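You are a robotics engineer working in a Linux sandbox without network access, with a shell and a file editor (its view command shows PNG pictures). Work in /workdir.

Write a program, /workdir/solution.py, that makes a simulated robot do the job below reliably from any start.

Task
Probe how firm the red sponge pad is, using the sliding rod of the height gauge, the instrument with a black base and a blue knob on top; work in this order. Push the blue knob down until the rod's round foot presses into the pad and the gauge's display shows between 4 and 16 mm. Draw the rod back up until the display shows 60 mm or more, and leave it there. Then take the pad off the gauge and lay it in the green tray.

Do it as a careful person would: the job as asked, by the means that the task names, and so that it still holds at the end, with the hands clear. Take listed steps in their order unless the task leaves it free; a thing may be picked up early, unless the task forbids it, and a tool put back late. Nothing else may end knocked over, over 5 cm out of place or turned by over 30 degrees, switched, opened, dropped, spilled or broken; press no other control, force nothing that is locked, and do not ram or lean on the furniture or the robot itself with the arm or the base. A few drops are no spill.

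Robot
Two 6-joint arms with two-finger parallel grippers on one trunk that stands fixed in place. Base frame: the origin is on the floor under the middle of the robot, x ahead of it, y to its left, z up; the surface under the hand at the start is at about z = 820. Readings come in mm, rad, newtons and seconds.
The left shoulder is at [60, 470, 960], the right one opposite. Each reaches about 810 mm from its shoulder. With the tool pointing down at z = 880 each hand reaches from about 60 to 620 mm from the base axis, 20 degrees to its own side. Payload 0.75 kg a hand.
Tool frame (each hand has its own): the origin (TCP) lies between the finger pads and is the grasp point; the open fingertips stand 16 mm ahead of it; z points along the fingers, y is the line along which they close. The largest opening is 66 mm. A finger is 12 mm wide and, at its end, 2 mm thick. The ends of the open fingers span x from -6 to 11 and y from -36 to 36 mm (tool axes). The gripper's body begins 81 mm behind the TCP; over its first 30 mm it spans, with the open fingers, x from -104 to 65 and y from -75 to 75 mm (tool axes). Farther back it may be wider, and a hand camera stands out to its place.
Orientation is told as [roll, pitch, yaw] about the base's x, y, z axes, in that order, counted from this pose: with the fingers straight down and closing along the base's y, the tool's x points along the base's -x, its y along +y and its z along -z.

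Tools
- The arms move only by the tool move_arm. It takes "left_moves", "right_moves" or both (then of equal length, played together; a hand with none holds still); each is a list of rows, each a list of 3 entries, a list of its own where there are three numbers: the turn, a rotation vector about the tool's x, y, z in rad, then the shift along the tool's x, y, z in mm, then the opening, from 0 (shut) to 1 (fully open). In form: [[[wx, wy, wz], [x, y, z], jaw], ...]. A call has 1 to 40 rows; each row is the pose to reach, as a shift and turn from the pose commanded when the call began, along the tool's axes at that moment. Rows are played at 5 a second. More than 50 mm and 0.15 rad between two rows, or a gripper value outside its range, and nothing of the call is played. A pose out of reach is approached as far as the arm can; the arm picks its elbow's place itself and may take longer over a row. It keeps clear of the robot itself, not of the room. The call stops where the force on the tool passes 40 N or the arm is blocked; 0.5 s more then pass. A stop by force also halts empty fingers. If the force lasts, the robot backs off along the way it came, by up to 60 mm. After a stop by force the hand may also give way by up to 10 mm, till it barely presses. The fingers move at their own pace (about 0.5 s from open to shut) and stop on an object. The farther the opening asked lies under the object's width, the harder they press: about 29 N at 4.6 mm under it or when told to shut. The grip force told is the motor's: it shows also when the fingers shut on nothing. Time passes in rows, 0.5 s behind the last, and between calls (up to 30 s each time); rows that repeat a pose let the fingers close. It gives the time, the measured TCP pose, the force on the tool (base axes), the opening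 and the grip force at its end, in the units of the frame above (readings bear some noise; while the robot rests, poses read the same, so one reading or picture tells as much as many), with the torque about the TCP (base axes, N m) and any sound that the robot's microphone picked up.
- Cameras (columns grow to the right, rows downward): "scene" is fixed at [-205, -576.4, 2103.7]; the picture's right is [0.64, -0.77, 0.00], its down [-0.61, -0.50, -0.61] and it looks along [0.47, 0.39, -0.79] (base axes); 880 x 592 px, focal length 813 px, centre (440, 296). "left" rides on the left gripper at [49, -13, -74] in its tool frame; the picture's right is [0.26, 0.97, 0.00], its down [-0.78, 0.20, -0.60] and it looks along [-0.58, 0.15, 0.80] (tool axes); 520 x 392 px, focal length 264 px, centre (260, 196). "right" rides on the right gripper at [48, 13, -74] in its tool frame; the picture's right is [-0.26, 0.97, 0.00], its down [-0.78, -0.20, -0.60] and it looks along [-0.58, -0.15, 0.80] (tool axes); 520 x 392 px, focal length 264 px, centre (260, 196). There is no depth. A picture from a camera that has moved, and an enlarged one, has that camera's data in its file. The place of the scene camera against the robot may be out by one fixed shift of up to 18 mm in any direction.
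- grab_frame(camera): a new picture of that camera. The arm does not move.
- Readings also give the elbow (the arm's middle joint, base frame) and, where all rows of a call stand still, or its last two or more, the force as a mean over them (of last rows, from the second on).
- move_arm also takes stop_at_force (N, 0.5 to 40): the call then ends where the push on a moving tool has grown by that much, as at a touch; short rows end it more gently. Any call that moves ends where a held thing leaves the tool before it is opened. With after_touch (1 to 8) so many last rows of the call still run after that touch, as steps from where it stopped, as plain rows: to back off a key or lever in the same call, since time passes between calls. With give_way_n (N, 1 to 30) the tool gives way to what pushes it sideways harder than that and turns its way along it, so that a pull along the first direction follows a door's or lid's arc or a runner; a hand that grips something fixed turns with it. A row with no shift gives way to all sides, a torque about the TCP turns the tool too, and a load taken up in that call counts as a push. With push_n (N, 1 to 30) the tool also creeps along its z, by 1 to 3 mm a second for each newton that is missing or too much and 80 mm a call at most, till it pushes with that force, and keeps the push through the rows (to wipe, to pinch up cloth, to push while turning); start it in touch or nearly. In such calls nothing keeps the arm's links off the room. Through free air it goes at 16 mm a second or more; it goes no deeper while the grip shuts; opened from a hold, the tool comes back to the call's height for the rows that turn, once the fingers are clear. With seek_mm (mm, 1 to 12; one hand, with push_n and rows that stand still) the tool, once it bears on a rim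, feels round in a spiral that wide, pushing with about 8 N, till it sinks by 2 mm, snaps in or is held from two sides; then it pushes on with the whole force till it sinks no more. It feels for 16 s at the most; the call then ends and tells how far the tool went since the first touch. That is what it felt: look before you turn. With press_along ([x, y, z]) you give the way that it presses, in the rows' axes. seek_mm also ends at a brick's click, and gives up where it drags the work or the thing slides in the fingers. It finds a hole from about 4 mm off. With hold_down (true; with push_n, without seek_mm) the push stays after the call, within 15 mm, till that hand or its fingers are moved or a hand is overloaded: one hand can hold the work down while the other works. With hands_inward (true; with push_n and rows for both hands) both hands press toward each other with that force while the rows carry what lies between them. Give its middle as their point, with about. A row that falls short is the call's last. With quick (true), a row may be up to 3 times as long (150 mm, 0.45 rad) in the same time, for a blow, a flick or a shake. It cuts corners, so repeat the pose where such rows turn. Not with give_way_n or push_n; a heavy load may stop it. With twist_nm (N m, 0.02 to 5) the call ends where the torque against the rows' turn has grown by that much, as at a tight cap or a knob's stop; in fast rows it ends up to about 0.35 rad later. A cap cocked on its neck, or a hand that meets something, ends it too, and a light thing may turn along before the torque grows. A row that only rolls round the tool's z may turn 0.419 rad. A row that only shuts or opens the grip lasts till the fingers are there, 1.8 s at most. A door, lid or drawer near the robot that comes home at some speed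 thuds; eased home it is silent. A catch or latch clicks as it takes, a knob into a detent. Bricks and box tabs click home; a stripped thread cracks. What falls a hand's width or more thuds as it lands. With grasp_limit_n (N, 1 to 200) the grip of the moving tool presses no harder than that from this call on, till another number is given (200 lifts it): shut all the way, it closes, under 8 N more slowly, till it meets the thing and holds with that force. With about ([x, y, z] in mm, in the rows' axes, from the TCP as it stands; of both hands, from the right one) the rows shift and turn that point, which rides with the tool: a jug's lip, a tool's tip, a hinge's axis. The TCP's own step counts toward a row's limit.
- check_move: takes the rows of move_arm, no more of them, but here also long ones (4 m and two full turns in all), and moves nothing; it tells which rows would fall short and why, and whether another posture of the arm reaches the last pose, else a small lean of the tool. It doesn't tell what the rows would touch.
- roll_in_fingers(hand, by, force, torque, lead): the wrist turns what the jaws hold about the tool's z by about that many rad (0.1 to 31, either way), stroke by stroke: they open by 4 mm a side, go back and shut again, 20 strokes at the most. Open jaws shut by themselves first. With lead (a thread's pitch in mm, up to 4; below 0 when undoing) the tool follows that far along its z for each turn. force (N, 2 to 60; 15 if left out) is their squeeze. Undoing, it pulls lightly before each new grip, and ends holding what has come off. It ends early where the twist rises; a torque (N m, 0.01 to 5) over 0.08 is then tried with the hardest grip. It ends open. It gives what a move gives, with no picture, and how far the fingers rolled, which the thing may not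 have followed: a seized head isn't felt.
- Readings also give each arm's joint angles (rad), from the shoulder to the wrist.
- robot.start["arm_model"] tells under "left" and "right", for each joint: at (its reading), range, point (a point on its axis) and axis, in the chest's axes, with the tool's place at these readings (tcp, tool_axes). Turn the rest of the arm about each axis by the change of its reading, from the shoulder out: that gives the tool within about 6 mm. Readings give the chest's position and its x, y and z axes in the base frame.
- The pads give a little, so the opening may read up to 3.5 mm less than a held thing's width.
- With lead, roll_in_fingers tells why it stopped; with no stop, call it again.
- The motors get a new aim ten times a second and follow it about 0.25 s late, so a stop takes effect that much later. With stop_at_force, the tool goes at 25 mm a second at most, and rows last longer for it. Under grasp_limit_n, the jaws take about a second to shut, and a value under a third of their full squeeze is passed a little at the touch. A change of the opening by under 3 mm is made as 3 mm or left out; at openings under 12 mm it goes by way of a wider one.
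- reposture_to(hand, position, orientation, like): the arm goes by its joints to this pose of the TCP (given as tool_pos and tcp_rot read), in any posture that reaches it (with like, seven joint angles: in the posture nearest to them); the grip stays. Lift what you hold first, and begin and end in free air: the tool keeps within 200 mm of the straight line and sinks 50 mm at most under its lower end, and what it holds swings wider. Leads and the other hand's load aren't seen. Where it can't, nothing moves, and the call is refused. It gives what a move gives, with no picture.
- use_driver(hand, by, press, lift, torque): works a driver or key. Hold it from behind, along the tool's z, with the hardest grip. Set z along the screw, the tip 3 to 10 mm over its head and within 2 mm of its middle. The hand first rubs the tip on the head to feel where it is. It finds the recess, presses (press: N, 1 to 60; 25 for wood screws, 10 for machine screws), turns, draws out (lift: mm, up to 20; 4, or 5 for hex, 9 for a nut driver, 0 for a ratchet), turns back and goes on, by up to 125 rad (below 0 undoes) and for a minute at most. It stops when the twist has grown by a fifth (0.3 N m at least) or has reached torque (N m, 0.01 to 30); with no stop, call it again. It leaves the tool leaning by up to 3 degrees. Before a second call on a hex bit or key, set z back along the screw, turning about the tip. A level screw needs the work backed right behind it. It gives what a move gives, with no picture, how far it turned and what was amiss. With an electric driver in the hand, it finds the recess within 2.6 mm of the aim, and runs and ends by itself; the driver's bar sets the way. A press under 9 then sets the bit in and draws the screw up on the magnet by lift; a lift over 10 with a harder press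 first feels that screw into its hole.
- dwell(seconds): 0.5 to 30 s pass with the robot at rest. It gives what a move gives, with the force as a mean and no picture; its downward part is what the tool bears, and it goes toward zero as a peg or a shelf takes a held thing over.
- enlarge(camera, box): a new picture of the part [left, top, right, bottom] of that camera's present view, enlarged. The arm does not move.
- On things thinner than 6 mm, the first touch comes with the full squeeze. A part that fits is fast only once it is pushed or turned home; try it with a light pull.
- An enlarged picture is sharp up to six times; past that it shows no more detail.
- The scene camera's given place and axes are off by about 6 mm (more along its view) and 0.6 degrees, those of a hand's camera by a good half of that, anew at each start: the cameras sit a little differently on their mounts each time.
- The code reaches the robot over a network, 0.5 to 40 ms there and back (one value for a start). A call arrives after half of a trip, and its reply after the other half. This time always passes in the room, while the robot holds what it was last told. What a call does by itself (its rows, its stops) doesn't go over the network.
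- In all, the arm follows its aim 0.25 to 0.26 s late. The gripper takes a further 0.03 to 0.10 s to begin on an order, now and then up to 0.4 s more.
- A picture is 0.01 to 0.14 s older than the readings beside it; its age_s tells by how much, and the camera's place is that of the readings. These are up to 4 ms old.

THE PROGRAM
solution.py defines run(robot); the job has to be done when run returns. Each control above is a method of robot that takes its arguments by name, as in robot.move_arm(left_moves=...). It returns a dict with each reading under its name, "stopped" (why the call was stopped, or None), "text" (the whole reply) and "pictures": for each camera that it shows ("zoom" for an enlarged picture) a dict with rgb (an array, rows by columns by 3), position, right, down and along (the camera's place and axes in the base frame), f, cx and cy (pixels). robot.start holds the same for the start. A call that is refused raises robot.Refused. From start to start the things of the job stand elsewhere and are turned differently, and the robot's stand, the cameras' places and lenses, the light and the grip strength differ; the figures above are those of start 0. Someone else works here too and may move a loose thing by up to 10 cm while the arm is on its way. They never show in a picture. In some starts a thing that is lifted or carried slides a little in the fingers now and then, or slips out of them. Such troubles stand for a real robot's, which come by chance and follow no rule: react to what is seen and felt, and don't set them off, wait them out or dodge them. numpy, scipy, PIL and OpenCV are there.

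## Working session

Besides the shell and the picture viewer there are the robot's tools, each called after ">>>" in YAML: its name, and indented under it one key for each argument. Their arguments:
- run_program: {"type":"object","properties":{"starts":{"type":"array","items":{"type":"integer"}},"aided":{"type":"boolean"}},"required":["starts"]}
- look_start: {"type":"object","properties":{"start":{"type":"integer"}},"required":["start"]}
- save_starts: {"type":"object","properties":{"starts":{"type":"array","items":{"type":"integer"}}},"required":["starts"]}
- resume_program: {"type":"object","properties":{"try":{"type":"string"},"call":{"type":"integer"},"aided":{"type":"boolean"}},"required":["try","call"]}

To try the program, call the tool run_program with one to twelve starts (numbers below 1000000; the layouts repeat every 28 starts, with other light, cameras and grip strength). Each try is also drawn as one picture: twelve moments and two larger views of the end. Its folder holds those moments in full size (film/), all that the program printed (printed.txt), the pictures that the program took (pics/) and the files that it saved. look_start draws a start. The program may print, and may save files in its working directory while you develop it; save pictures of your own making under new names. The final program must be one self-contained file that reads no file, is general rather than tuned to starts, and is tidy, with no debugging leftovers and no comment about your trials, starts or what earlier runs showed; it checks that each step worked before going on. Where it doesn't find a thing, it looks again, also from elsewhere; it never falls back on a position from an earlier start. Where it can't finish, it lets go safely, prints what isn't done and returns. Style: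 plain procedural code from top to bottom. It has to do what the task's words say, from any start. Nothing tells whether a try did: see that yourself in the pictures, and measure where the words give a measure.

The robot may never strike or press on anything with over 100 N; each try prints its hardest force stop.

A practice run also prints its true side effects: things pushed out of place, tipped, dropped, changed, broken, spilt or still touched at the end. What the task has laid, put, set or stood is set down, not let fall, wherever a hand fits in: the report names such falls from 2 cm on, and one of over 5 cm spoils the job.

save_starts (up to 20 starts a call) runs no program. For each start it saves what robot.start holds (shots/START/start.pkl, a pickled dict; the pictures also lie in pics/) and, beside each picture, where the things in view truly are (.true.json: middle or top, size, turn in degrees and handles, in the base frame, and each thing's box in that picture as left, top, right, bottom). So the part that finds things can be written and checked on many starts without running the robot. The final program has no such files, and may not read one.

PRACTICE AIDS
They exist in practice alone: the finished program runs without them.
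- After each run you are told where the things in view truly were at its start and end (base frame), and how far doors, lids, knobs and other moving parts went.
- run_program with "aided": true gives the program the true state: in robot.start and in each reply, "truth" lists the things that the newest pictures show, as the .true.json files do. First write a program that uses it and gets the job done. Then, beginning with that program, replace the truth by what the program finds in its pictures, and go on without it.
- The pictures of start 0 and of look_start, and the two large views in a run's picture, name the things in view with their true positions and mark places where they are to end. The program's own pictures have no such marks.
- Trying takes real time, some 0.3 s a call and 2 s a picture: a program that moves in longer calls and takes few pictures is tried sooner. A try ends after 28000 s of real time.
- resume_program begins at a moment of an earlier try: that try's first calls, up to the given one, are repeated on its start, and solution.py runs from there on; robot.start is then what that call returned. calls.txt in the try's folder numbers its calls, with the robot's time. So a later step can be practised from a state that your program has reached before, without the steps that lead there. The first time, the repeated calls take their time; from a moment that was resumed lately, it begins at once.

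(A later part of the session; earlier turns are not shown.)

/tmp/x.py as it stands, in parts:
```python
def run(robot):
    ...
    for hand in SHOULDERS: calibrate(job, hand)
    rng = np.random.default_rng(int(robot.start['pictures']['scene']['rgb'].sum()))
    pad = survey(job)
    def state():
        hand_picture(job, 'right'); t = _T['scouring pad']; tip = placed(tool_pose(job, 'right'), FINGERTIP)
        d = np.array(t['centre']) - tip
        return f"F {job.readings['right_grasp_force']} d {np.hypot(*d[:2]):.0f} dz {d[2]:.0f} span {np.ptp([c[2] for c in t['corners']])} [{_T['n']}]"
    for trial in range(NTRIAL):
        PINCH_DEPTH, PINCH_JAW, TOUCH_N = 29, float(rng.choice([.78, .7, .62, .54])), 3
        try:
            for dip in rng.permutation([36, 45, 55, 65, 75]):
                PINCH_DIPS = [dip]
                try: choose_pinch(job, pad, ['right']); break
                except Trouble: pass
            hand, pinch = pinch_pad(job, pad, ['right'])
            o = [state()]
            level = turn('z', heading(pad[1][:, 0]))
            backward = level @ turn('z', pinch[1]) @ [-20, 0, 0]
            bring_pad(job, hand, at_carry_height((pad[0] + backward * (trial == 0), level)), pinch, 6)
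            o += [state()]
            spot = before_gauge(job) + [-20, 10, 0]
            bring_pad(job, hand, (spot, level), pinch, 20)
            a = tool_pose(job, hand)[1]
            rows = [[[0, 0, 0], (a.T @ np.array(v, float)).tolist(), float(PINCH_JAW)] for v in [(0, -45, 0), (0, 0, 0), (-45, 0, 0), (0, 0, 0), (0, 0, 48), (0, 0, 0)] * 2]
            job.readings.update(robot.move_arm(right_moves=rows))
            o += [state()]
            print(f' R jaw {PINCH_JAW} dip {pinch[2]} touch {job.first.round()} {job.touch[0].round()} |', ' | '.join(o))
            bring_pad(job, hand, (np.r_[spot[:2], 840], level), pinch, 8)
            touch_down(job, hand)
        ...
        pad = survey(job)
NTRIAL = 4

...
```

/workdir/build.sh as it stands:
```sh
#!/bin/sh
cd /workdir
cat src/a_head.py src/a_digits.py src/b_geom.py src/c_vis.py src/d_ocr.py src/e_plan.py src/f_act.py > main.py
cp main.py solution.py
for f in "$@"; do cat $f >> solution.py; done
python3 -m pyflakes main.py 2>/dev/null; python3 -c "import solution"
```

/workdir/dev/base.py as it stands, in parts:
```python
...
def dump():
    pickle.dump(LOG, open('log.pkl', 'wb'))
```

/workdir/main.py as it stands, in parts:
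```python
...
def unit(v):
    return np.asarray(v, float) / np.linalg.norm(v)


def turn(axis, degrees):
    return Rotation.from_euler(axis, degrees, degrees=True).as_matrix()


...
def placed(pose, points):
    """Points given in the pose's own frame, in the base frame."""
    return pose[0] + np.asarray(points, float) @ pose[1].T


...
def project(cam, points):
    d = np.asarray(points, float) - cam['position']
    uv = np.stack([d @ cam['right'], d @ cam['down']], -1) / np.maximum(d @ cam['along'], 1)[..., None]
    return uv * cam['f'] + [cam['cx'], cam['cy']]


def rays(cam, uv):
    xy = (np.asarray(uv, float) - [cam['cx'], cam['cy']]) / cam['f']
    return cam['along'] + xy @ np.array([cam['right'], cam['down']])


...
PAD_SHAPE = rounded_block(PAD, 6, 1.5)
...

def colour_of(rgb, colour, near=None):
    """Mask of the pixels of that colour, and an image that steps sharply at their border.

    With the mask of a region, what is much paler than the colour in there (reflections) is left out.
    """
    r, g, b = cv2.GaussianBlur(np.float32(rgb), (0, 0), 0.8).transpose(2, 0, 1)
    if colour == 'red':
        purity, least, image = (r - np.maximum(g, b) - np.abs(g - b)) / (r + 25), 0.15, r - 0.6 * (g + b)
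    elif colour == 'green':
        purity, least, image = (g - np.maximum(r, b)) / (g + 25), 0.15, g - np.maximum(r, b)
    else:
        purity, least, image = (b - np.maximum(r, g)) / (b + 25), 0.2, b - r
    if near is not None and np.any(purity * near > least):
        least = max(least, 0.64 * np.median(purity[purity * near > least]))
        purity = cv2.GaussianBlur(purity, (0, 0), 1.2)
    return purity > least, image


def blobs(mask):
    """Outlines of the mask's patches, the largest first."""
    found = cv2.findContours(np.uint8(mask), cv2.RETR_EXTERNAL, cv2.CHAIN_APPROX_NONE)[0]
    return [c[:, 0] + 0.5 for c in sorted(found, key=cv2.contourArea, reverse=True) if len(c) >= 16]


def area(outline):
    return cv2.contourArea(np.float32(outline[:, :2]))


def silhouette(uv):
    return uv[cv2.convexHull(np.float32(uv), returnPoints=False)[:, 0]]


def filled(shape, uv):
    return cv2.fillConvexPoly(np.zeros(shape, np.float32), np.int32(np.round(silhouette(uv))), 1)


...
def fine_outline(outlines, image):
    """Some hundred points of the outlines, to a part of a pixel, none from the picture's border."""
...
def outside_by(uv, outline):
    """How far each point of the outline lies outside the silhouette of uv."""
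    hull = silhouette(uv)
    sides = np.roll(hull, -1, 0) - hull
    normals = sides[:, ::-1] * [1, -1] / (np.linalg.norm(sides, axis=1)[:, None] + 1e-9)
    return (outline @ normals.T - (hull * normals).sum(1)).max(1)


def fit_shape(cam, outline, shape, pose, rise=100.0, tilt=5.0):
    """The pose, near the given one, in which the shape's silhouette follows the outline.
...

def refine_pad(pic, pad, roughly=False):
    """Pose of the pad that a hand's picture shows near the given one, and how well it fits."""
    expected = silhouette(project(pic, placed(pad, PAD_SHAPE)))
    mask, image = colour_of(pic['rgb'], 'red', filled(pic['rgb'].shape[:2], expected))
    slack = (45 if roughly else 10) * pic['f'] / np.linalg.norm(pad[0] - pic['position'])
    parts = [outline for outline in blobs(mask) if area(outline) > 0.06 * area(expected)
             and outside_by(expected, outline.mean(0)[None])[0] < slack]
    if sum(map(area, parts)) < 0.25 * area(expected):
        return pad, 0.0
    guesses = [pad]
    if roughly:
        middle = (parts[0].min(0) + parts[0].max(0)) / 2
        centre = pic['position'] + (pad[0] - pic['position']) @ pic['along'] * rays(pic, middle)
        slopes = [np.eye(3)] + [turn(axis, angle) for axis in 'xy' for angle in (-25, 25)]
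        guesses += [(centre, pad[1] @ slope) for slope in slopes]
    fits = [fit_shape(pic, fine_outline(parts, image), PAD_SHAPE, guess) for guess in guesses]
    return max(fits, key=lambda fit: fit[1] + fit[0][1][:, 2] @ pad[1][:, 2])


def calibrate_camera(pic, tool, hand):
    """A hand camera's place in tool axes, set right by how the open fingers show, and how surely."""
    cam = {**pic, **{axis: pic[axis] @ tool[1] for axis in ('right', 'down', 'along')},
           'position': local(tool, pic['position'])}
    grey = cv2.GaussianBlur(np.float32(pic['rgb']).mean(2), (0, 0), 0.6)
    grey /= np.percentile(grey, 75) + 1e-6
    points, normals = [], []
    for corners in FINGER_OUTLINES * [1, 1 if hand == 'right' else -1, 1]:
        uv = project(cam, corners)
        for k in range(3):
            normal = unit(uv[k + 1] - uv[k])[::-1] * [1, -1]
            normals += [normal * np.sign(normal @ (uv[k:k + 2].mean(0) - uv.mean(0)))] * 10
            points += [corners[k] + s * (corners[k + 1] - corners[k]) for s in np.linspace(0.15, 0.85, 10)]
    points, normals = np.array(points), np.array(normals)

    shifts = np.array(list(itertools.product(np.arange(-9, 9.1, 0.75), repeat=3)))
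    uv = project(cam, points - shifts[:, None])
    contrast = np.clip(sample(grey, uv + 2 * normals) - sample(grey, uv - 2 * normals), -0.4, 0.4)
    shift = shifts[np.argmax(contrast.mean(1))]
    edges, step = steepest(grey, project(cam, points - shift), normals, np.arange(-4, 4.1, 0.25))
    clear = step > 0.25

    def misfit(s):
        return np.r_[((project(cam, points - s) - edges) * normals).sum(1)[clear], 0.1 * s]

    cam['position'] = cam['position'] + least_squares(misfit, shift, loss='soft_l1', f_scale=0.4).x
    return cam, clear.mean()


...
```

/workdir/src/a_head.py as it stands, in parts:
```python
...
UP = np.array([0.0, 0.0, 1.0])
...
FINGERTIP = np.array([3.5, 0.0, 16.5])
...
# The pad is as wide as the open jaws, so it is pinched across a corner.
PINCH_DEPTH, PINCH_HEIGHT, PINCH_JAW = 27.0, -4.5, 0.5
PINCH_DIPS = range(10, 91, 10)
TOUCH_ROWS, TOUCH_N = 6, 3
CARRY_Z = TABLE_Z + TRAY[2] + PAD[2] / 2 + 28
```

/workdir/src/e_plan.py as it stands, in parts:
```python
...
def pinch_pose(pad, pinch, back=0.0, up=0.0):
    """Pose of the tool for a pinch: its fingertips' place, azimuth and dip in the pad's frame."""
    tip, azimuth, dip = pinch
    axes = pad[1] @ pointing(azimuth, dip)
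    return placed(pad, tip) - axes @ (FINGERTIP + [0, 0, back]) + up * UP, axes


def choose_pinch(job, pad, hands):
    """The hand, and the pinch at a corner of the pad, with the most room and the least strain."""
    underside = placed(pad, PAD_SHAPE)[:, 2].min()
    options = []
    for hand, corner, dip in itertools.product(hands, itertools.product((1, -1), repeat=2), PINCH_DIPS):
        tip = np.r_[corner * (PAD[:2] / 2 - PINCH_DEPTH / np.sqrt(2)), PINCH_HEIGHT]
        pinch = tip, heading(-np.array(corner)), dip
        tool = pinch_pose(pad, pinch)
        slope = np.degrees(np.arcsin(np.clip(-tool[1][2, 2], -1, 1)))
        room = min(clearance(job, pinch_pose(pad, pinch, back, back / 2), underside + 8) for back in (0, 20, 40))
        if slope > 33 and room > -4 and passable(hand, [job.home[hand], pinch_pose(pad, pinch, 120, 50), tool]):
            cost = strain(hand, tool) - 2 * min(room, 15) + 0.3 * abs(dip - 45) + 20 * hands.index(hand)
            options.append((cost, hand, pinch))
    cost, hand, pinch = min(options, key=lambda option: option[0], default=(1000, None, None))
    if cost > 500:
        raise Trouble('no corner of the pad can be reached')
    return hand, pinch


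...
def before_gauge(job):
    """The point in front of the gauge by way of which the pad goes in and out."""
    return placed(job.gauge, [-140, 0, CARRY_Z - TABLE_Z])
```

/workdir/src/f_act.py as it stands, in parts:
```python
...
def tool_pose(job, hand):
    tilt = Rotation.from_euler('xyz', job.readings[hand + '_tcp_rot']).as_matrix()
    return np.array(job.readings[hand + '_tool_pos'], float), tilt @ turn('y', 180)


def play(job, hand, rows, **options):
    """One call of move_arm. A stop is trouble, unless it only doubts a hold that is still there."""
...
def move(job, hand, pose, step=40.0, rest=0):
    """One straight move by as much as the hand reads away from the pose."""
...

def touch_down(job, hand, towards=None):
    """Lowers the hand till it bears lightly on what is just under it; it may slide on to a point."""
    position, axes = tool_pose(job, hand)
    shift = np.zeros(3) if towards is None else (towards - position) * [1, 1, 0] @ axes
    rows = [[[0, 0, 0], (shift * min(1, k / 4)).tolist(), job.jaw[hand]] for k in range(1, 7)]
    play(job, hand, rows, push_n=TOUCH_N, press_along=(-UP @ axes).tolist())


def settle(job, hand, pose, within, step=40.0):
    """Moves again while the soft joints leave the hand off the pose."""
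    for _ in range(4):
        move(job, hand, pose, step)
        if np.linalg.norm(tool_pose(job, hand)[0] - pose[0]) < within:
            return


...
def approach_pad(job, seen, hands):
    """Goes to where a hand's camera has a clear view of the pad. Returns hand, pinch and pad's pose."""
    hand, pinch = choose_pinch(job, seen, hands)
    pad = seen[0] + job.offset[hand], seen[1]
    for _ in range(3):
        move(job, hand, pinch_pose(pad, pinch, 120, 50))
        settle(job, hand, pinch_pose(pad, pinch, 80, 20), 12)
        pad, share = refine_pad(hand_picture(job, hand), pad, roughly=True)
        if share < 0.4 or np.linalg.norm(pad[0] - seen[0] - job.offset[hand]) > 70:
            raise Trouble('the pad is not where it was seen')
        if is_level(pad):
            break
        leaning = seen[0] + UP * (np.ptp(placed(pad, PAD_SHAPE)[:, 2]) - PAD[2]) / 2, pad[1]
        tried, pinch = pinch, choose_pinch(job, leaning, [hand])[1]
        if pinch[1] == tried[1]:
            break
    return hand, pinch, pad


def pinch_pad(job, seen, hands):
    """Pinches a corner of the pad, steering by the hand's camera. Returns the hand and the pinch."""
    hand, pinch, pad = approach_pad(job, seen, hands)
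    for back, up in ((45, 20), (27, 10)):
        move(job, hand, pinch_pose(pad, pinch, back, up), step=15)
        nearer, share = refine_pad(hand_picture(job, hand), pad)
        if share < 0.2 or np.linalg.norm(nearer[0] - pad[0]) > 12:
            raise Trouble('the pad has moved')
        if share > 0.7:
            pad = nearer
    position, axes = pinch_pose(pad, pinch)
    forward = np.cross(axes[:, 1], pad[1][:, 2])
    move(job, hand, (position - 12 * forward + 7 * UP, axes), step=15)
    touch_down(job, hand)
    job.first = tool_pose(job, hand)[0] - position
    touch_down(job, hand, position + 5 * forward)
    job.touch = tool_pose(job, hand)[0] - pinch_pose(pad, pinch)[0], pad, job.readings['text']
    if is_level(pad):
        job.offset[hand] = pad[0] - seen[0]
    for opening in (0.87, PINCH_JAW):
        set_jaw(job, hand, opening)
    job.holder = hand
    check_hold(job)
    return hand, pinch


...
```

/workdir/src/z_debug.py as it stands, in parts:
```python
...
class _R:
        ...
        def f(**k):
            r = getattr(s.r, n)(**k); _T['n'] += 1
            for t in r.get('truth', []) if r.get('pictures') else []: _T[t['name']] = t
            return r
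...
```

View /tmp/m.png

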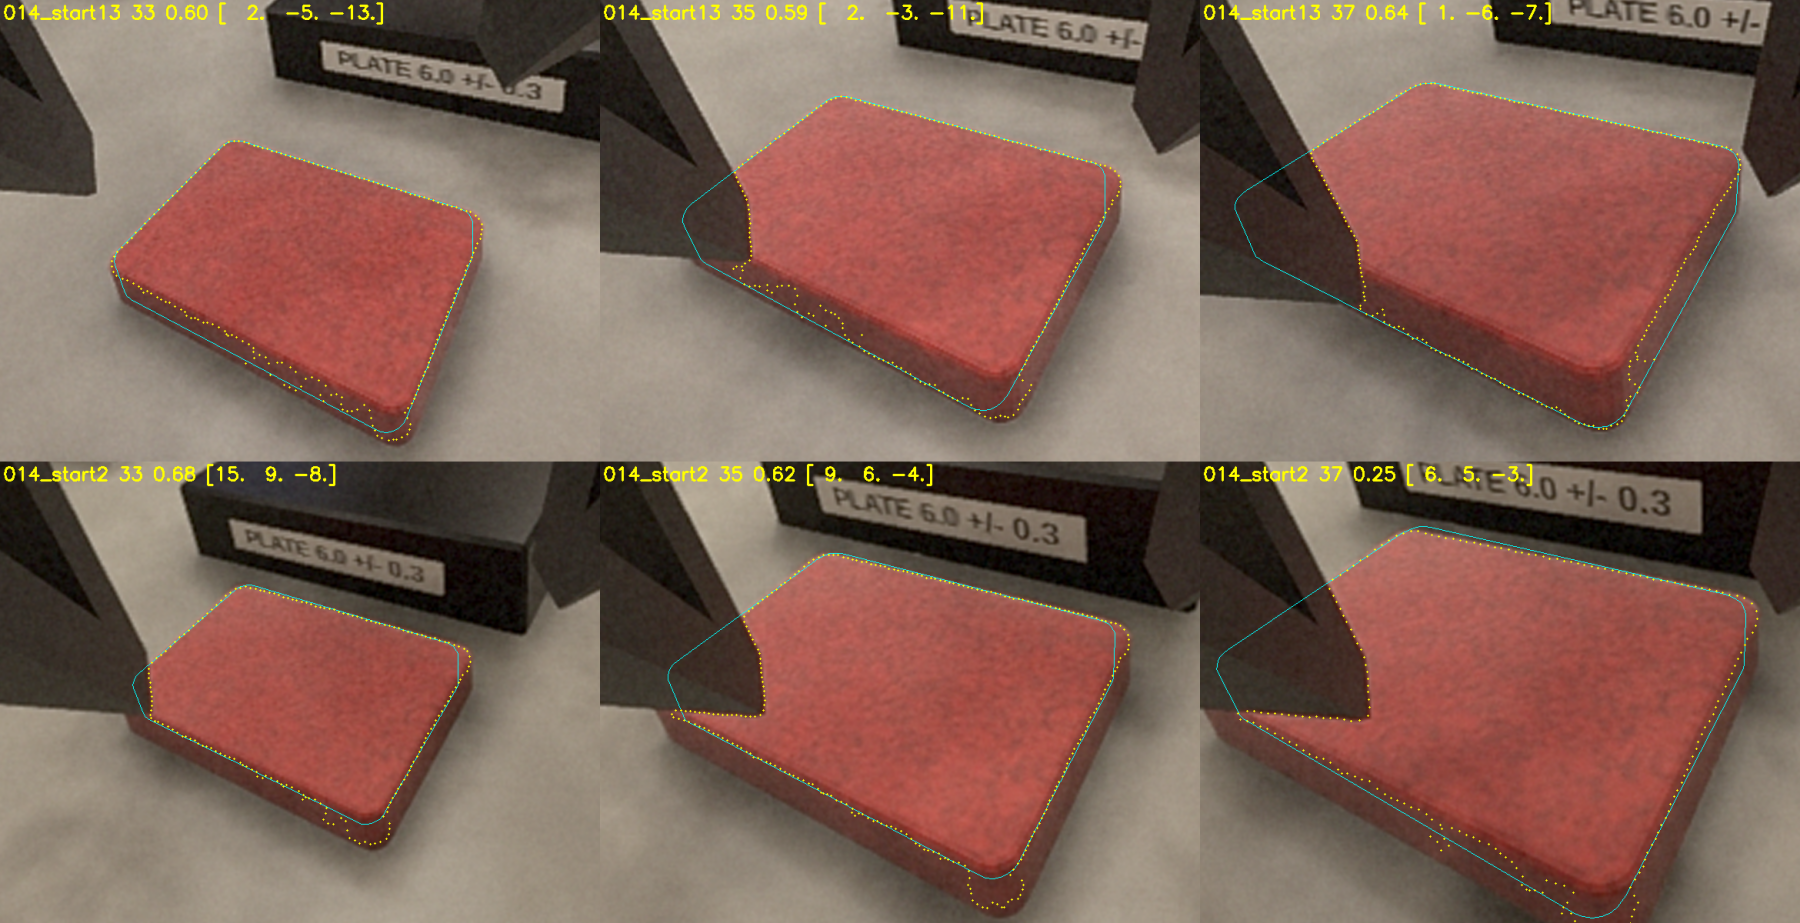

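```bash
cd /workdir && python3 - <<'E'
p='/workdir/src/c_vis.py'; s=open(p).read()
s=s.replace('''def colour_of(rgb, colour, near=None):
    """Mask of the pixels of that colour, and an image that steps sharply at their border.

    With the mask of a region, what is much paler than the colour in there (reflections) is left out.
    """''','''def colour_of(rgb, colour, near=None, part=None):
    """Mask of the pixels of that colour, and an image that steps sharply at their border.

    With the mask of a region, a pixel has to reach that part of the colour's purity in there.
    """''')
s=s.replace("least = max(least, 0.64 * np.median(purity[purity * near > least]))","least = part * np.median(purity[purity * near > least])")
old=s[s.index('def refine_pad('):s.index('def calibrate_camera(')]
new='''def refine_pad(pic, pad, roughly=False):
    """Pose of the pad that a hand's picture shows near the given one, and how well it fits.

    Its shaded sides are pale on the table and it is mirrored in the gauge, so several bounds for red are tried.
    """
    expected = silhouette(project(pic, placed(pad, PAD_SHAPE)))
    slack = (70 if roughly else 10) * pic['f'] / np.linalg.norm(pad[0] - pic['position'])
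    fits = [(pad, 0.0)]
    for part in PARTS:
        mask, image = colour_of(pic['rgb'], 'red', filled(pic['rgb'].shape[:2], expected), part)
        parts = [outline for outline in blobs(mask) if area(outline) > 0.06 * area(expected)
                 and outside_by(expected, outline.mean(0)[None])[0] < slack]
        if sum(map(area, parts)) < 0.25 * area(expected):
            continue
        guesses = [pad]
        if roughly:
            middle = (parts[0].min(0) + parts[0].max(0)) / 2
            centre = pic['position'] + (pad[0] - pic['position']) @ pic['along'] * rays(pic, middle)
            slopes = [np.eye(3)] + [turn(axis, angle) for axis in 'xy' for angle in (-25, 25)]
            guesses = [(centre, pad[1] @ slope) for slope in slopes]
        fits += [fit_shape(pic, fine_outline(parts, image), PAD_SHAPE, guess) for guess in guesses]
    return max(fits, key=lambda fit: fit[1] + fit[0][1][:, 2] @ pad[1][:, 2])


PARTS = (0.25, 0.45, 0.65)


'''
s=s.replace(old,new)
open(p,'w').write(s)
E
./build.sh; cat > dev/t10.py <<'E'
import pickle,sys,glob,numpy as np,time
sys.path.insert(0,'/workdir')
import main as M
from multiprocessing import Pool
np.set_printoptions(suppress=True,precision=0,linewidth=200)
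def go(f):
    o=[]
    for name,n,a,k,r,t in pickle.load(open(f,'rb')):
        if name!='refine_pad' or not t: continue
        row=[]
        for part in (.2,.3,.4,.5,.65):
            M.PARTS=(part,)
            pose,sh=M.refine_pad(a[0],r[0] if r[1]>.5 else a[1])
            row.append((sh,pose[0]-t['centre']))
        o.append((f[5:16],n,t['centre'][2],bool(k),row))
    return o
if __name__=='__main__':
    R=sum(Pool(4).map(go,sorted(glob.glob('runs/01[234]_*/log.pkl'))),[])
    pickle.dump(R,open('/tmp/r.pkl','wb'))
    for lab,sel in (('gauge',lambda r:r[2]==868),('table',lambda r:r[2]==828)):
      for rough in (True,False):
        Q=[r for r in R if sel(r) and r[3]==rough]
        sh=np.array([[x[0] for x in r[4]] for r in Q]); P=np.array([[x[1] for x in r[4]] for r in Q])
        best=P[np.arange(len(Q)),sh.argmax(1)]
        print(lab,rough,len(Q),'share mean',sh.mean(0).round(2).tolist(),'min',sh.min(0).round(2).tolist(),'best min',sh.max(1).min().round(2),'dev p90',np.percentile(np.linalg.norm(P-best[:,None],axis=2),90,axis=0).round(1).tolist())
E
nproc; time python3 dev/t10.py
```

```text
2
gauge True 25 share mean [0.78, 0.95, 0.98, 1.0, 0.96] min [0.45, 0.52, 0.61, 0.98, 0.84] best min 1.0 dev p90 [14.8, 1.0, 0.5, 0.9, 1.8]
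gauge False 40 share mean [0.48, 0.58, 0.74, 0.85, 0.93] min [0.16, 0.12, 0.27, 0.16, 0.67] best min 0.67 dev p90 [34.5, 17.7, 12.6, 6.6, 0.9]
table True 48 share mean [0.97, 0.95, 0.91, 0.86, 0.86] min [0.76, 0.7, 0.66, 0.6, 0.55] best min 0.76 dev p90 [0.0, 1.2, 3.3, 6.4, 12.5]
table False 96 share mean [0.67, 0.82, 0.82, 0.76, 0.78] min [0.12, 0.35, 0.61, 0.42, 0.44] best min 0.74 dev p90 [25.1, 6.7, 4.4, 4.5, 9.8]
real	0m12.671s
user	0m23.958s
sys	0m1.094s
```

```bash
cd /workdir && python3 - <<'E'
p='/workdir/src/c_vis.py'; s=open(p).read()
s=s.replace("for part in PARTS:","for part in (0.22, 0.35, 0.5, 0.65):").replace("PARTS = (0.25, 0.45, 0.65)\n\n\n","")
open(p,'w').write(s)
p='/workdir/src/e_plan.py'; s=open(p).read()
s=s.replace("    return placed(pad, tip) - axes @ (FINGERTIP + [0, 0, back]) + up * UP, axes",
"    return placed(pad, tip) - axes @ FINGERTIP - back * unit(np.cross(axes[:, 1], UP)) + up * UP, axes")
s=s.replace("pinch_pose(pad, pinch, back, back / 2), underside + 8) for back in (0, 20, 40))","pinch_pose(pad, pinch, *off), underside + 8) for off in ((0, 0), (12, 8), (36, 42)))")
s=s.replace("pinch_pose(pad, pinch, 120, 50)","pinch_pose(pad, pinch, 95, 120)")
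open(p,'w').write(s)
p='/workdir/src/f_act.py'; s=open(p).read()
old=s[s.index('def touch_down('):s.index('def settle(')]
new='''def touch_down(job, hand):
    """Lowers the hand till it bears lightly on what is just under it."""
    down = -UP @ tool_pose(job, hand)[1]
    play(job, hand, [[[0, 0, 0], [0, 0, 0], job.jaw[hand]]] * 6, push_n=3, press_along=down.tolist())


'''
s=s.replace(old,new)
old=s[s.index('    position, axes = pinch_pose(pad, pinch)\n'):s.index('    job.touch =')]
new='''    for back, up in ((12, 8), (-3, 5)):
        move(job, hand, pinch_pose(pad, pinch, back, up), step=10)
    job.first = tool_pose(job, hand)[0] - pinch_pose(pad, pinch)[0]
    touch_down(job, hand)
'''
s=s.replace(old,new)
s=s.replace("for back, up in ((45, 20), (27, 10)):","for back, up in ((36, 42), (22, 22)):")
s=s.replace("pinch_pose(pad, pinch, 120, 50)","pinch_pose(pad, pinch, 95, 120)").replace("pinch_pose(pad, pinch, 80, 20)","pinch_pose(pad, pinch, 62, 70)")
s=s.replace("for opening in (0.87, PINCH_JAW):","for opening in (0.75, PINCH_JAW):")
open(p,'w').write(s)
p='/workdir/src/a_head.py'; s=open(p).read()
s=s.replace("TOUCH_ROWS, TOUCH_N = 6, 3\n","").replace("27.0, -4.5, 0.5","29.0, -4.5, 0.5")
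open(p,'w').write(s)
p='/workdir/dev/x3.py'; s=open(p).read()
s=s.replace("[.78, .7, .62, .54]","[.54, .46, .38]").replace("NTRIAL = 4","NTRIAL = 5")
s=s.replace("spot = before_gauge(job) + [-20, 10, 0]","spot = before_gauge(job) + [-30, rng.choice([30, 110]) * (trial > 0), 0]")
open(p,'w').write(s)
E
cat dev/x3.py src/z_debug.py > /tmp/x.py; ./build.sh /tmp/x.py
```

```text
(no output)
```

>>> run_program:
  starts: [2,9,10,13,21,23,24]
  aided: true

```text
start 2: the program ran to its end; ended at 150 s after 148 calls; force stops 0; side effects: none; picture: runs/015_start2/film.png
truly, at the start (base frame, mm): gauge plunger middle [533.0, -210.0, 1026.0], slid to 1.3 (shut 0.0, open 70.0); scouring pad middle [513.0, -210.0, 868.0]; green tray top [329.0, 198.0, 823.0], turned -88.0 degrees; green tray middle [329.0, 198.0, 840.0], turned -88.0 degrees
truly, at the end (base frame, mm): gauge plunger middle [533.0, -210.0, 1026.0], slid to 1.5 (shut 0.0, open 70.0); scouring pad middle [371.0, -170.0, 828.0]; green tray top [329.0, 198.0, 823.0], turned -88.0 degrees; green tray middle [329.0, 198.0, 840.0], turned -88.0 degrees
truly, parts that move: gauge plunger slides from 0 (shut) to 70 (open) mm: 1.3 at the start, 1.3 to 1.5 on the way, 1.5 at the end; round table index button slides from 0 (shut) to 4 (open) mm: -0 at the start, -0 to -0 on the way, -0 at the end; upper bench drawer slides from 0 (shut) to 360 (open) mm: 0 at the start, 0 to 0 on the way, 0 at the end; round table power switch turns from 0 (shut) to 90 (open) degrees: 0 at the start, 0 to 0 on the way, 0 at the end

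start 9: the program ran to its end; ended at 127 s after 133 calls; force stops 0; side effects: none; picture: runs/015_start9/film.png
truly, at the start (base frame, mm): gauge plunger middle [533.0, -210.0, 1026.0], slid to 1.3 (shut 0.0, open 70.0); scouring pad middle [513.0, -210.0, 868.0]; green tray top [386.0, 190.0, 823.0], turned 22.0 degrees; green tray middle [386.0, 190.0, 840.0], turned 22.0 degrees
truly, at the end (base frame, mm): gauge plunger middle [533.0, -210.0, 1026.0], slid to 1.6 (shut 0.0, open 70.0); scouring pad middle [375.0, -178.0, 828.0]; green tray top [386.0, 190.0, 823.0], turned 22.0 degrees; height gauge middle [560.0, -210.0, 960.0], turned -90.0 degrees; hole gauge middle [690.0, -360.0, 835.0], turned -90.0 degrees; brass nut middle [668.0, -454.0, 830.0], turned -87.0 degrees; stud middle [638.0, -80.0, 831.0], turned 175.0 degrees; stud middle [649.0, -89.0, 841.0], turned 88.0 degrees; green tray middle [386.0, 190.0, 840.0], turned 22.0 degrees; stud middle [653.0, -80.0, 831.0], turned -5.0 degrees; upper bench drawer middle [425.0, -484.0, 639.0], slid to 0.0 (shut 0.0, open 360.0); stud middle [661.0, -75.0, 840.0], turned -87.0 degrees; steel cup middle [660.0, -80.0, 845.0], turned -90.0 degrees
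truly, parts that move: gauge plunger slides from 0 (shut) to 70 (open) mm: 1.3 at the start, 1.3 to 1.6 on the way, 1.6 at the end; round table index button slides from 0 (shut) to 4 (open) mm: -0 at the start, -0 to -0 on the way, -0 at the end; round table power switch turns from 0 (shut) to 90 (open) degrees: 0 at the start, 0 to 0 on the way, 0 at the end; upper bench drawer slides from 0 (shut) to 360 (open) mm: 0 at the start, 0 to 0 on the way, 0 at the end
R depth 29 jaw 0.54 TROUBLE the pad has moved

start 10: the program ran to its end; ended at 159 s after 148 calls; force stops 0; side effects: none; picture: runs/015_start10/film.png
truly, at the start (base frame, mm): gauge plunger middle [533.0, -210.0, 1026.0], slid to 1.3 (shut 0.0, open 70.0); scouring pad middle [513.0, -210.0, 868.0]; green tray top [430.0, 202.0, 823.0], turned -108.0 degrees; green tray middle [430.0, 202.0, 840.0], turned -108.0 degrees
truly, at the end (base frame, mm): gauge plunger middle [533.0, -210.0, 1026.0], slid to 1.5 (shut 0.0, open 70.0); scouring pad middle [370.0, -98.0, 828.0]; green tray top [430.0, 202.0, 823.0], turned -108.0 degrees; green tray middle [430.0, 202.0, 840.0], turned -108.0 degrees
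truly, parts that move: gauge plunger slides from 0 (shut) to 70 (open) mm: 1.3 at the start, 1.3 to 1.5 on the way, 1.5 at the end; upper bench drawer slides from 0 (shut) to 360 (open) mm: 0 at the start, 0 to 0 on the way, 0 at the end; round table index button slides from 0 (shut) to 4 (open) mm: -0 at the start, -0 to -0 on the way, -0 at the end; round table power switch turns from 0 (shut) to 90 (open) degrees: 0 at the start, 0 to 0 on the way, 0 at the end

start 13: the program ran to its end; ended at 150 s after 149 calls; force stops 0; side effects: none; picture: runs/015_start13/film.png
truly, at the start (base frame, mm): gauge plunger middle [533.0, -210.0, 1026.0], slid to 1.3 (shut 0.0, open 70.0); scouring pad middle [513.0, -210.0, 868.0]; green tray top [332.0, 153.0, 823.0], turned -7.0 degrees
truly, at the end (base frame, mm): gauge plunger middle [533.0, -210.0, 1026.0], slid to 1.5 (shut 0.0, open 70.0); scouring pad middle [372.0, -90.0, 828.0]; green tray top [332.0, 153.0, 823.0], turned -7.0 degrees
truly, parts that move: gauge plunger slides from 0 (shut) to 70 (open) mm: 1.3 at the start, 1.3 to 1.5 on the way, 1.5 at the end; upper bench drawer slides from 0 (shut) to 360 (open) mm: 0 at the start, 0 to 0 on the way, 0 at the end; round table index button slides from 0 (shut) to 4 (open) mm: -0 at the start, -0 to -0 on the way, -0 at the end; round table power switch turns from 0 (shut) to 90 (open) degrees: 0 at the start, 0 to 0 on the way, 0 at the end

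start 21: the program ran to its end; ended at 153 s after 151 calls; force stops 0; side effects: none; picture: runs/015_start21/film.png
truly, at the start (base frame, mm): gauge plunger middle [583.0, -210.0, 1026.0], slid to 1.3 (shut 0.0, open 70.0); scouring pad middle [563.0, -210.0, 868.0]; green tray top [418.0, 220.0, 823.0], turned 34.0 degrees; green tray middle [418.0, 220.0, 840.0], turned 34.0 degrees
truly, at the end (base frame, mm): gauge plunger middle [583.0, -210.0, 1026.0], slid to 1.5 (shut 0.0, open 70.0); scouring pad middle [421.0, -170.0, 828.0]; green tray top [418.0, 220.0, 823.0], turned 34.0 degrees; green tray middle [418.0, 220.0, 840.0], turned 34.0 degrees
truly, parts that move: gauge plunger slides from 0 (shut) to 70 (open) mm: 1.3 at the start, 1.3 to 1.5 on the way, 1.5 at the end; round table index button slides from 0 (shut) to 4 (open) mm: -0 at the start, -0 to -0 on the way, -0 at the end; upper bench drawer slides from 0 (shut) to 360 (open) mm: 0 at the start, 0 to 0 on the way, 0 at the end; round table power switch turns from 0 (shut) to 90 (open) degrees: 0 at the start, 0 to 0 on the way, 0 at the end

start 23: the program ran to its end; ended at 151 s after 148 calls; force stops 0; side effects: none; picture: runs/015_start23/film.png
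truly, at the start (base frame, mm): gauge plunger middle [533.0, -210.0, 1026.0], slid to 1.3 (shut 0.0, open 70.0); scouring pad middle [513.0, -210.0, 868.0]; green tray top [378.0, 205.0, 823.0], turned 39.0 degrees; green tray middle [378.0, 205.0, 840.0], turned 39.0 degrees
truly, at the end (base frame, mm): gauge plunger middle [533.0, -210.0, 1026.0], slid to 1.5 (shut 0.0, open 70.0); scouring pad middle [370.0, -95.0, 828.0]; green tray top [378.0, 205.0, 823.0], turned 39.0 degrees; green tray middle [378.0, 205.0, 840.0], turned 39.0 degrees
truly, parts that move: gauge plunger slides from 0 (shut) to 70 (open) mm: 1.3 at the start, 1.3 to 1.5 on the way, 1.5 at the end; round table index button slides from 0 (shut) to 4 (open) mm: -0 at the start, -0 to -0 on the way, -0 at the end; upper bench drawer slides from 0 (shut) to 360 (open) mm: 0 at the start, 0 to 0 on the way, 0 at the end; round table power switch turns from 0 (shut) to 90 (open) degrees: 0 at the start, 0 to 0 on the way, 0 at the end

start 24: the program ran to its end; ended at 145 s after 147 calls; force stops 0; side effects: none; picture: runs/015_start24/film.png
truly, at the start (base frame, mm): gauge plunger middle [533.0, -210.0, 1026.0], slid to 1.3 (shut 0.0, open 70.0); scouring pad middle [513.0, -210.0, 868.0]; green tray top [385.0, 225.0, 823.0], turned -77.0 degrees; green tray middle [385.0, 225.0, 840.0], turned -77.0 degrees
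truly, at the end (base frame, mm): gauge plunger middle [533.0, -210.0, 1026.0], slid to 1.5 (shut 0.0, open 70.0); scouring pad middle [371.0, -169.0, 828.0]; green tray top [385.0, 225.0, 823.0], turned -77.0 degrees; green tray middle [385.0, 225.0, 840.0], turned -77.0 degrees
truly, parts that move: gauge plunger slides from 0 (shut) to 70 (open) mm: 1.3 at the start, 1.3 to 1.5 on the way, 1.5 at the end; upper bench drawer slides from 0 (shut) to 360 (open) mm: 0 at the start, 0 to 0 on the way, 0 at the end; round table index button slides from 0 (shut) to 4 (open) mm: -0 at the start, -0 to -0 on the way, -0 at the end; round table power switch turns from 0 (shut) to 90 (open) degrees: 0 at the start, 0 to 0 on the way, 0 at the end
```

```bash
cd /workdir && grep "^ \?R " runs/015_start*/trace.txt | sed 's/runs.015_start//; s/.trace.txt://' | sort -k3 | cut -c1-200
```

```text
9R depth 29 jaw 0.54 TROUBLE the pad has moved
9 R jaw 0.38 dip 36 touch [1. 3. 5.] [2. 5. 1.] | F 4.1 d 30 dz 1 span 6.0 [58] | F 3.1 d 29 dz -15 span 33.0 [61] | F 2.7 d 29 dz -15 span 26.0 [64]
24 R jaw 0.38 dip 36 touch [1. 3. 6.] [4. 3. 0.] | F 4.1 d 30 dz 6 span 5.0 [15] | F 2.3 d 34 dz -5 span 16.0 [18] | F 1.3 d 26 dz -31 span 82.0 [21]
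21 R jaw 0.38 dip 36 touch [3. 2. 5.] [7. 3. 0.] | F 4.0 d 27 dz 0 span 7.0 [15] | F 3.4 d 29 dz -14 span 21.0 [19] | F 1.9 d 27 dz -24 span 50.0 [22]
23 R jaw 0.38 dip 45 touch [3. 2. 5.] [ 7.  4. -2.] | F 4.3 d 46 dz 4 span 8.0 [15] | F 2.5 d 45 dz -15 span 12.0 [18] | F 1.5 d 40 dz -32 span 77.0 [21]
10 R jaw 0.38 dip 45 touch [3. 2. 6.] [7. 4. 0.] | F 3.9 d 28 dz 3 span 5.0 [15] | F 2.5 d 33 dz -12 span 17.0 [18] | F 1.4 d 25 dz -32 span 76.0 [21]
13 R jaw 0.38 dip 45 touch [3. 3. 5.] [6. 5. 2.] | F 3.6 d 22 dz 1 span 4.0 [15] | F 2.6 d 27 dz -7 span 22.0 [18] | F 1.2 d 19 dz -32 span 71.0 [23]
21 R jaw 0.38 dip 55 touch [2. 2. 5.] [4. 4. 1.] | F 3.1 d 34 dz 5 span 6.0 [136] | F 2.5 d 37 dz -8 span 24.0 [139] | F 2.7 d 37 dz -9 span 25.0 [142]
21 R jaw 0.38 dip 55 touch [2. 2. 6.] [4. 4. 1.] | F 4.4 d 31 dz 5 span 6.0 [107] | F 2.7 d 36 dz -2 span 8.0 [110] | F 0.5 d 27 dz -32 span 85.0 [113]
2 R jaw 0.38 dip 55 touch [2. 3. 5.] [ 5.  4. -1.] | F 3.9 d 36 dz 6 span 2.0 [104] | F 3.5 d 33 dz 1 span 5.0 [107] | F 3.0 d 32 dz -13 span 28.0 [110]
2 R jaw 0.38 dip 65 touch [3. 2. 6.] [ 5.  4. -0.] | F 3.0 d 33 dz 6 span 10.0 [133] | F 3.2 d 33 dz 4 span 1.0 [136] | F 3.2 d 33 dz 5 span 7.0 [139]
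13 R jaw 0.38 dip 65 touch [4. 4. 5.] [6. 6. 0.] | F 2.9 d 41 dz 10 span 11.0 [134] | F 3.4 d 42 dz 11 span 3.0 [137] | F 2.9 d 41 dz 13 span 6.0 [140]
10 R jaw 0.38 dip 65 touch [5. 2. 7.] [ 6.  4. -0.] | F 2.6 d 40 dz 10 span 11.0 [73] | F 3.3 d 40 dz 10 span 7.0 [78] | F 2.9 d 40 dz 11 span 9.0 [81]
13 R jaw 0.38 dip 75 touch [2. 2. 5.] [5. 4. 1.] | F 3.9 d 41 dz 10 span 5.0 [105] | F 3.3 d 41 dz 7 span 7.0 [108] | F 3.1 d 42 dz 7 span 5.0 [111]
10 R jaw 0.38 dip 75 touch [3. 2. 4.] [ 6.  4. -1.] | F 3.0 d 40 dz 9 span 3.0 [44] | F 3.2 d 40 dz 4 span 10.0 [47] | F 3.2 d 41 dz 6 span 8.0 [50]
21 R jaw 0.38 dip 75 touch [3. 3. 5.] [3. 4. 0.] | F 6.4 d 39 dz 8 span 10.0 [74] | F 3.0 d 39 dz 3 span 11.0 [81] | F 3.3 d 40 dz 5 span 9.0 [84]
23 R jaw 0.38 dip 75 touch [4. 3. 6.] [ 6.  4. -2.] | F 4.2 d 37 dz 4 span 2.0 [102] | F 3.1 d 35 dz -1 span 16.0 [105] | F 3.6 d 36 dz -1 span 12.0 [108]
24 R jaw 0.38 dip 75 touch [4. 3. 6.] [ 6.  5. -1.] | F 3.4 d 34 dz 8 span 2.0 [103] | F 3.3 d 35 dz 1 span 11.0 [106] | F 3.6 d 35 dz 3 span 8.0 [109]
24 R jaw 0.38 dip 75 touch [4. 4. 4.] [ 5.  5. -2.] | F 2.5 d 35 dz 8 span 5.0 [45] | F 2.7 d 35 dz 2 span 12.0 [48] | F 2.9 d 34 dz 3 span 9.0 [51]
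21 R jaw 0.46 dip 45 touch [1. 5. 6.] [4. 4. 2.] | F 3.2 d 29 dz -0 span 6.0 [45] | F 2.5 d 31 dz -12 span 28.0 [48] | F 2.0 d 32 dz -11 span 26.0 [51]
9 R jaw 0.46 dip 45 touch [3. 2. 5.] [5. 4. 1.] | F 2.4 d 35 dz 9 span 7.0 [27] | F 2.1 d 38 dz -1 span 11.0 [32] | F 1.6 d 38 dz -3 span 9.0 [35]
2 R jaw 0.46 dip 65 touch [2. 2. 4.] [ 4.  4. -1.] | F 5.0 d 36 dz 4 span 5.0 [44] | F 2.4 d 35 dz 1 span 7.0 [49] | F 2.4 d 33 dz 2 span 7.0 [52]
13 R jaw 0.46 dip 65 touch [2. 3. 6.] [4. 4. 1.] | F 1.8 d 41 dz 11 span 3.0 [46] | F 1.9 d 41 dz 11 span 10.0 [49] | F 2.0 d 42 dz 12 span 7.0 [52]
2 R jaw 0.46 dip 65 touch [3. 4. 6.] [ 4.  5. -1.] | F 1.7 d 34 dz 7 span 3.0 [75] | F 2.7 d 33 dz 5 span 2.0 [78] | F 2.3 d 33 dz 6 span 5.0 [81]
23 R jaw 0.46 dip 65 touch [5. 3. 5.] [ 6.  4. -2.] | F 5.3 d 37 dz 4 span 3.0 [131] | F 2.0 d 36 dz 1 span 5.0 [136] | F 2.1 d 37 dz 2 span 6.0 [139]
9 R jaw 0.46 dip 75 touch [3. 3. 4.] [ 5.  5. -1.] | F 4.0 d 45 dz 8 span 4.0 [116] | F 2.2 d 46 dz 5 span 6.0 [121] | F 2.1 d 46 dz 8 span 7.0 [124]
23 R jaw 0.46 dip 75 touch [3. 3. 5.] [ 4.  4. -2.] | F 2.5 d 32 dz 6 span 6.0 [44] | F 1.9 d 33 dz 2 span 24.0 [47] | F 2.4 d 34 dz 4 span 22.0 [50]
24 R jaw 0.46 dip 75 touch [4. 2. 6.] [ 6.  4. -2.] | F 2.7 d 35 dz 6 span 3.0 [74] | F 2.2 d 35 dz 1 span 13.0 [77] | F 2.0 d 35 dz 2 span 10.0 [80]
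23 R jaw 0.46 dip 75 touch [4. 3. 6.] [ 5.  4. -2.] | F 3.3 d 32 dz 5 span 6.0 [73] | F 2.6 d 33 dz 6 span 19.0 [76] | F 2.5 d 33 dz 6 span 19.0 [79]
10 R jaw 0.54 dip 36 touch [3. 2. 7.] [ 5.  4. -0.] | F 2.9 d 32 dz -1 span 2.0 [133] | F 1.8 d 33 dz -20 span 37.0 [136] | F 1.9 d 34 dz -20 span 32.0 [139]
2 R jaw 0.54 dip 36 touch [3. 3. 5.] [5. 4. 1.] | F 2.3 d 40 dz 12 span 6.0 [15] | F 2.6 d 43 dz 4 span 6.0 [18] | F 1.7 d 44 dz 7 span 10.0 [21]
13 R jaw 0.54 dip 45 touch [3. 2. 6.] [4. 4. 1.] | F 1.7 d 31 dz -4 span 7.0 [75] | F 1.7 d 40 dz -5 span 15.0 [78] | F 1.9 d 40 dz -1 span 12.0 [81]
10 R jaw 0.54 dip 65 touch [3. 3. 6.] [ 5.  4. -0.] | F 1.9 d 42 dz 9 span 4.0 [104] | F 1.7 d 42 dz 10 span 4.0 [107] | F 1.9 d 41 dz 11 span 8.0 [110]
24 R jaw 0.54 dip 65 touch [4. 1. 6.] [ 5.  4. -1.] | F 2.6 d 34 dz 6 span 5.0 [132] | F 1.1 d 35 dz 3 span 4.0 [135] | F 2.1 d 35 dz 5 span 4.0 [138]
9 R jaw 0.54 dip 75 touch [3. 4. 5.] [ 5.  5. -0.] | F 2.5 d 43 dz 9 span 3.0 [87] | F 1.9 d 46 dz 6 span 7.0 [90] | F 1.9 d 46 dz 7 span 8.0 [93]
```

```bash
cd /workdir && sed -n 7,34p runs/015_start9/trace.txt | grep -v "t=" | cut -c1-250; python3 dev/fits.py 3 015_start9:4,6,8
```

```text
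   pinch ('right', (array([-29. ,  13. ,  -4.5]), np.float64(-45.0), np.int64(36)))
   pinch ('right', (array([-29. ,  13. ,  -4.5]), np.float64(-45.0), np.int64(36)))
 [4]   pad [ 500.  -212.4  853.1] [-22.7  10.4 -14.9] [-2.1  6.3 93.4] [1.0, 1.0, 1.0, 1.0, 1.0, 1.0, 1.0, 1.0, 1.0, 1.0, 1.0, 1.0, 1.0, 1.0, 1.0, 1.0, 1.0, 1.0, 1.0, 1.0] TRUE [513.0, -210.0, 868.0] [867.0, 869.0, 869.0, 869.0]
 [6]   pad [ 498.9 -207.2  856.5] [-1.1  5.2  3.4] [-1.4  6.3 94.2] [0.43, 0.6, 0.57, 0.92] TRUE [513.0, -210.0, 868.0] [867.0, 869.0, 869.0, 869.0]
 [8]   pad [ 485.4 -212.3  859.1] [-13.5  -5.1   2.6] [-4.   7.5 91. ] [0.4, 0.39, 0.56, 0.54] TRUE [513.0, -210.0, 868.0] [867.0, 869.0, 869.0, 869.0]
R depth 29 jaw 0.54 TROUBLE the pad has moved
 [13]   gauge (array([ 542.5, -221.1,  820. ]), np.float64(-0.4))
 [13]   find green (array([395.4, 180.9, 840. ]), np.float64(22.0)) 1.0
 [13]   find red (array([ 527.7, -225.5,  848. ]), np.float64(89.6)) 0.76
 [13]   find red (array([ 522.7, -222.8,  868. ]), np.float64(89.9)) 0.76
   pinch None
   !! choose_pinch no corner of the pad can be reached
   pinch None
   !! choose_pinch no corner of the pad can be reached
   pinch ('right', (array([-29. ,  13. ,  -4.5]), np.float64(-45.0), np.int64(45)))
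   pinch ('right', (array([-29. ,  13. ,  -4.5]), np.float64(-45.0), np.int64(45)))
 [16]   pad [ 503.7 -212.9  858.1] [-19.   10.   -9.9] [-2.6  5.7 94. ] [0.71, 0.71, 0.71, 0.71, 0.71, 1.0, 1.0, 1.0, 1.0, 1.0, 1.0, 1.0, 1.0, 1.0, 1.0, 1.0, 1.0, 1.0, 1.0, 1.0] TRUE [513.0, -210.0, 868.0] [867.0, 869.0, 869.0, 869.0]
```

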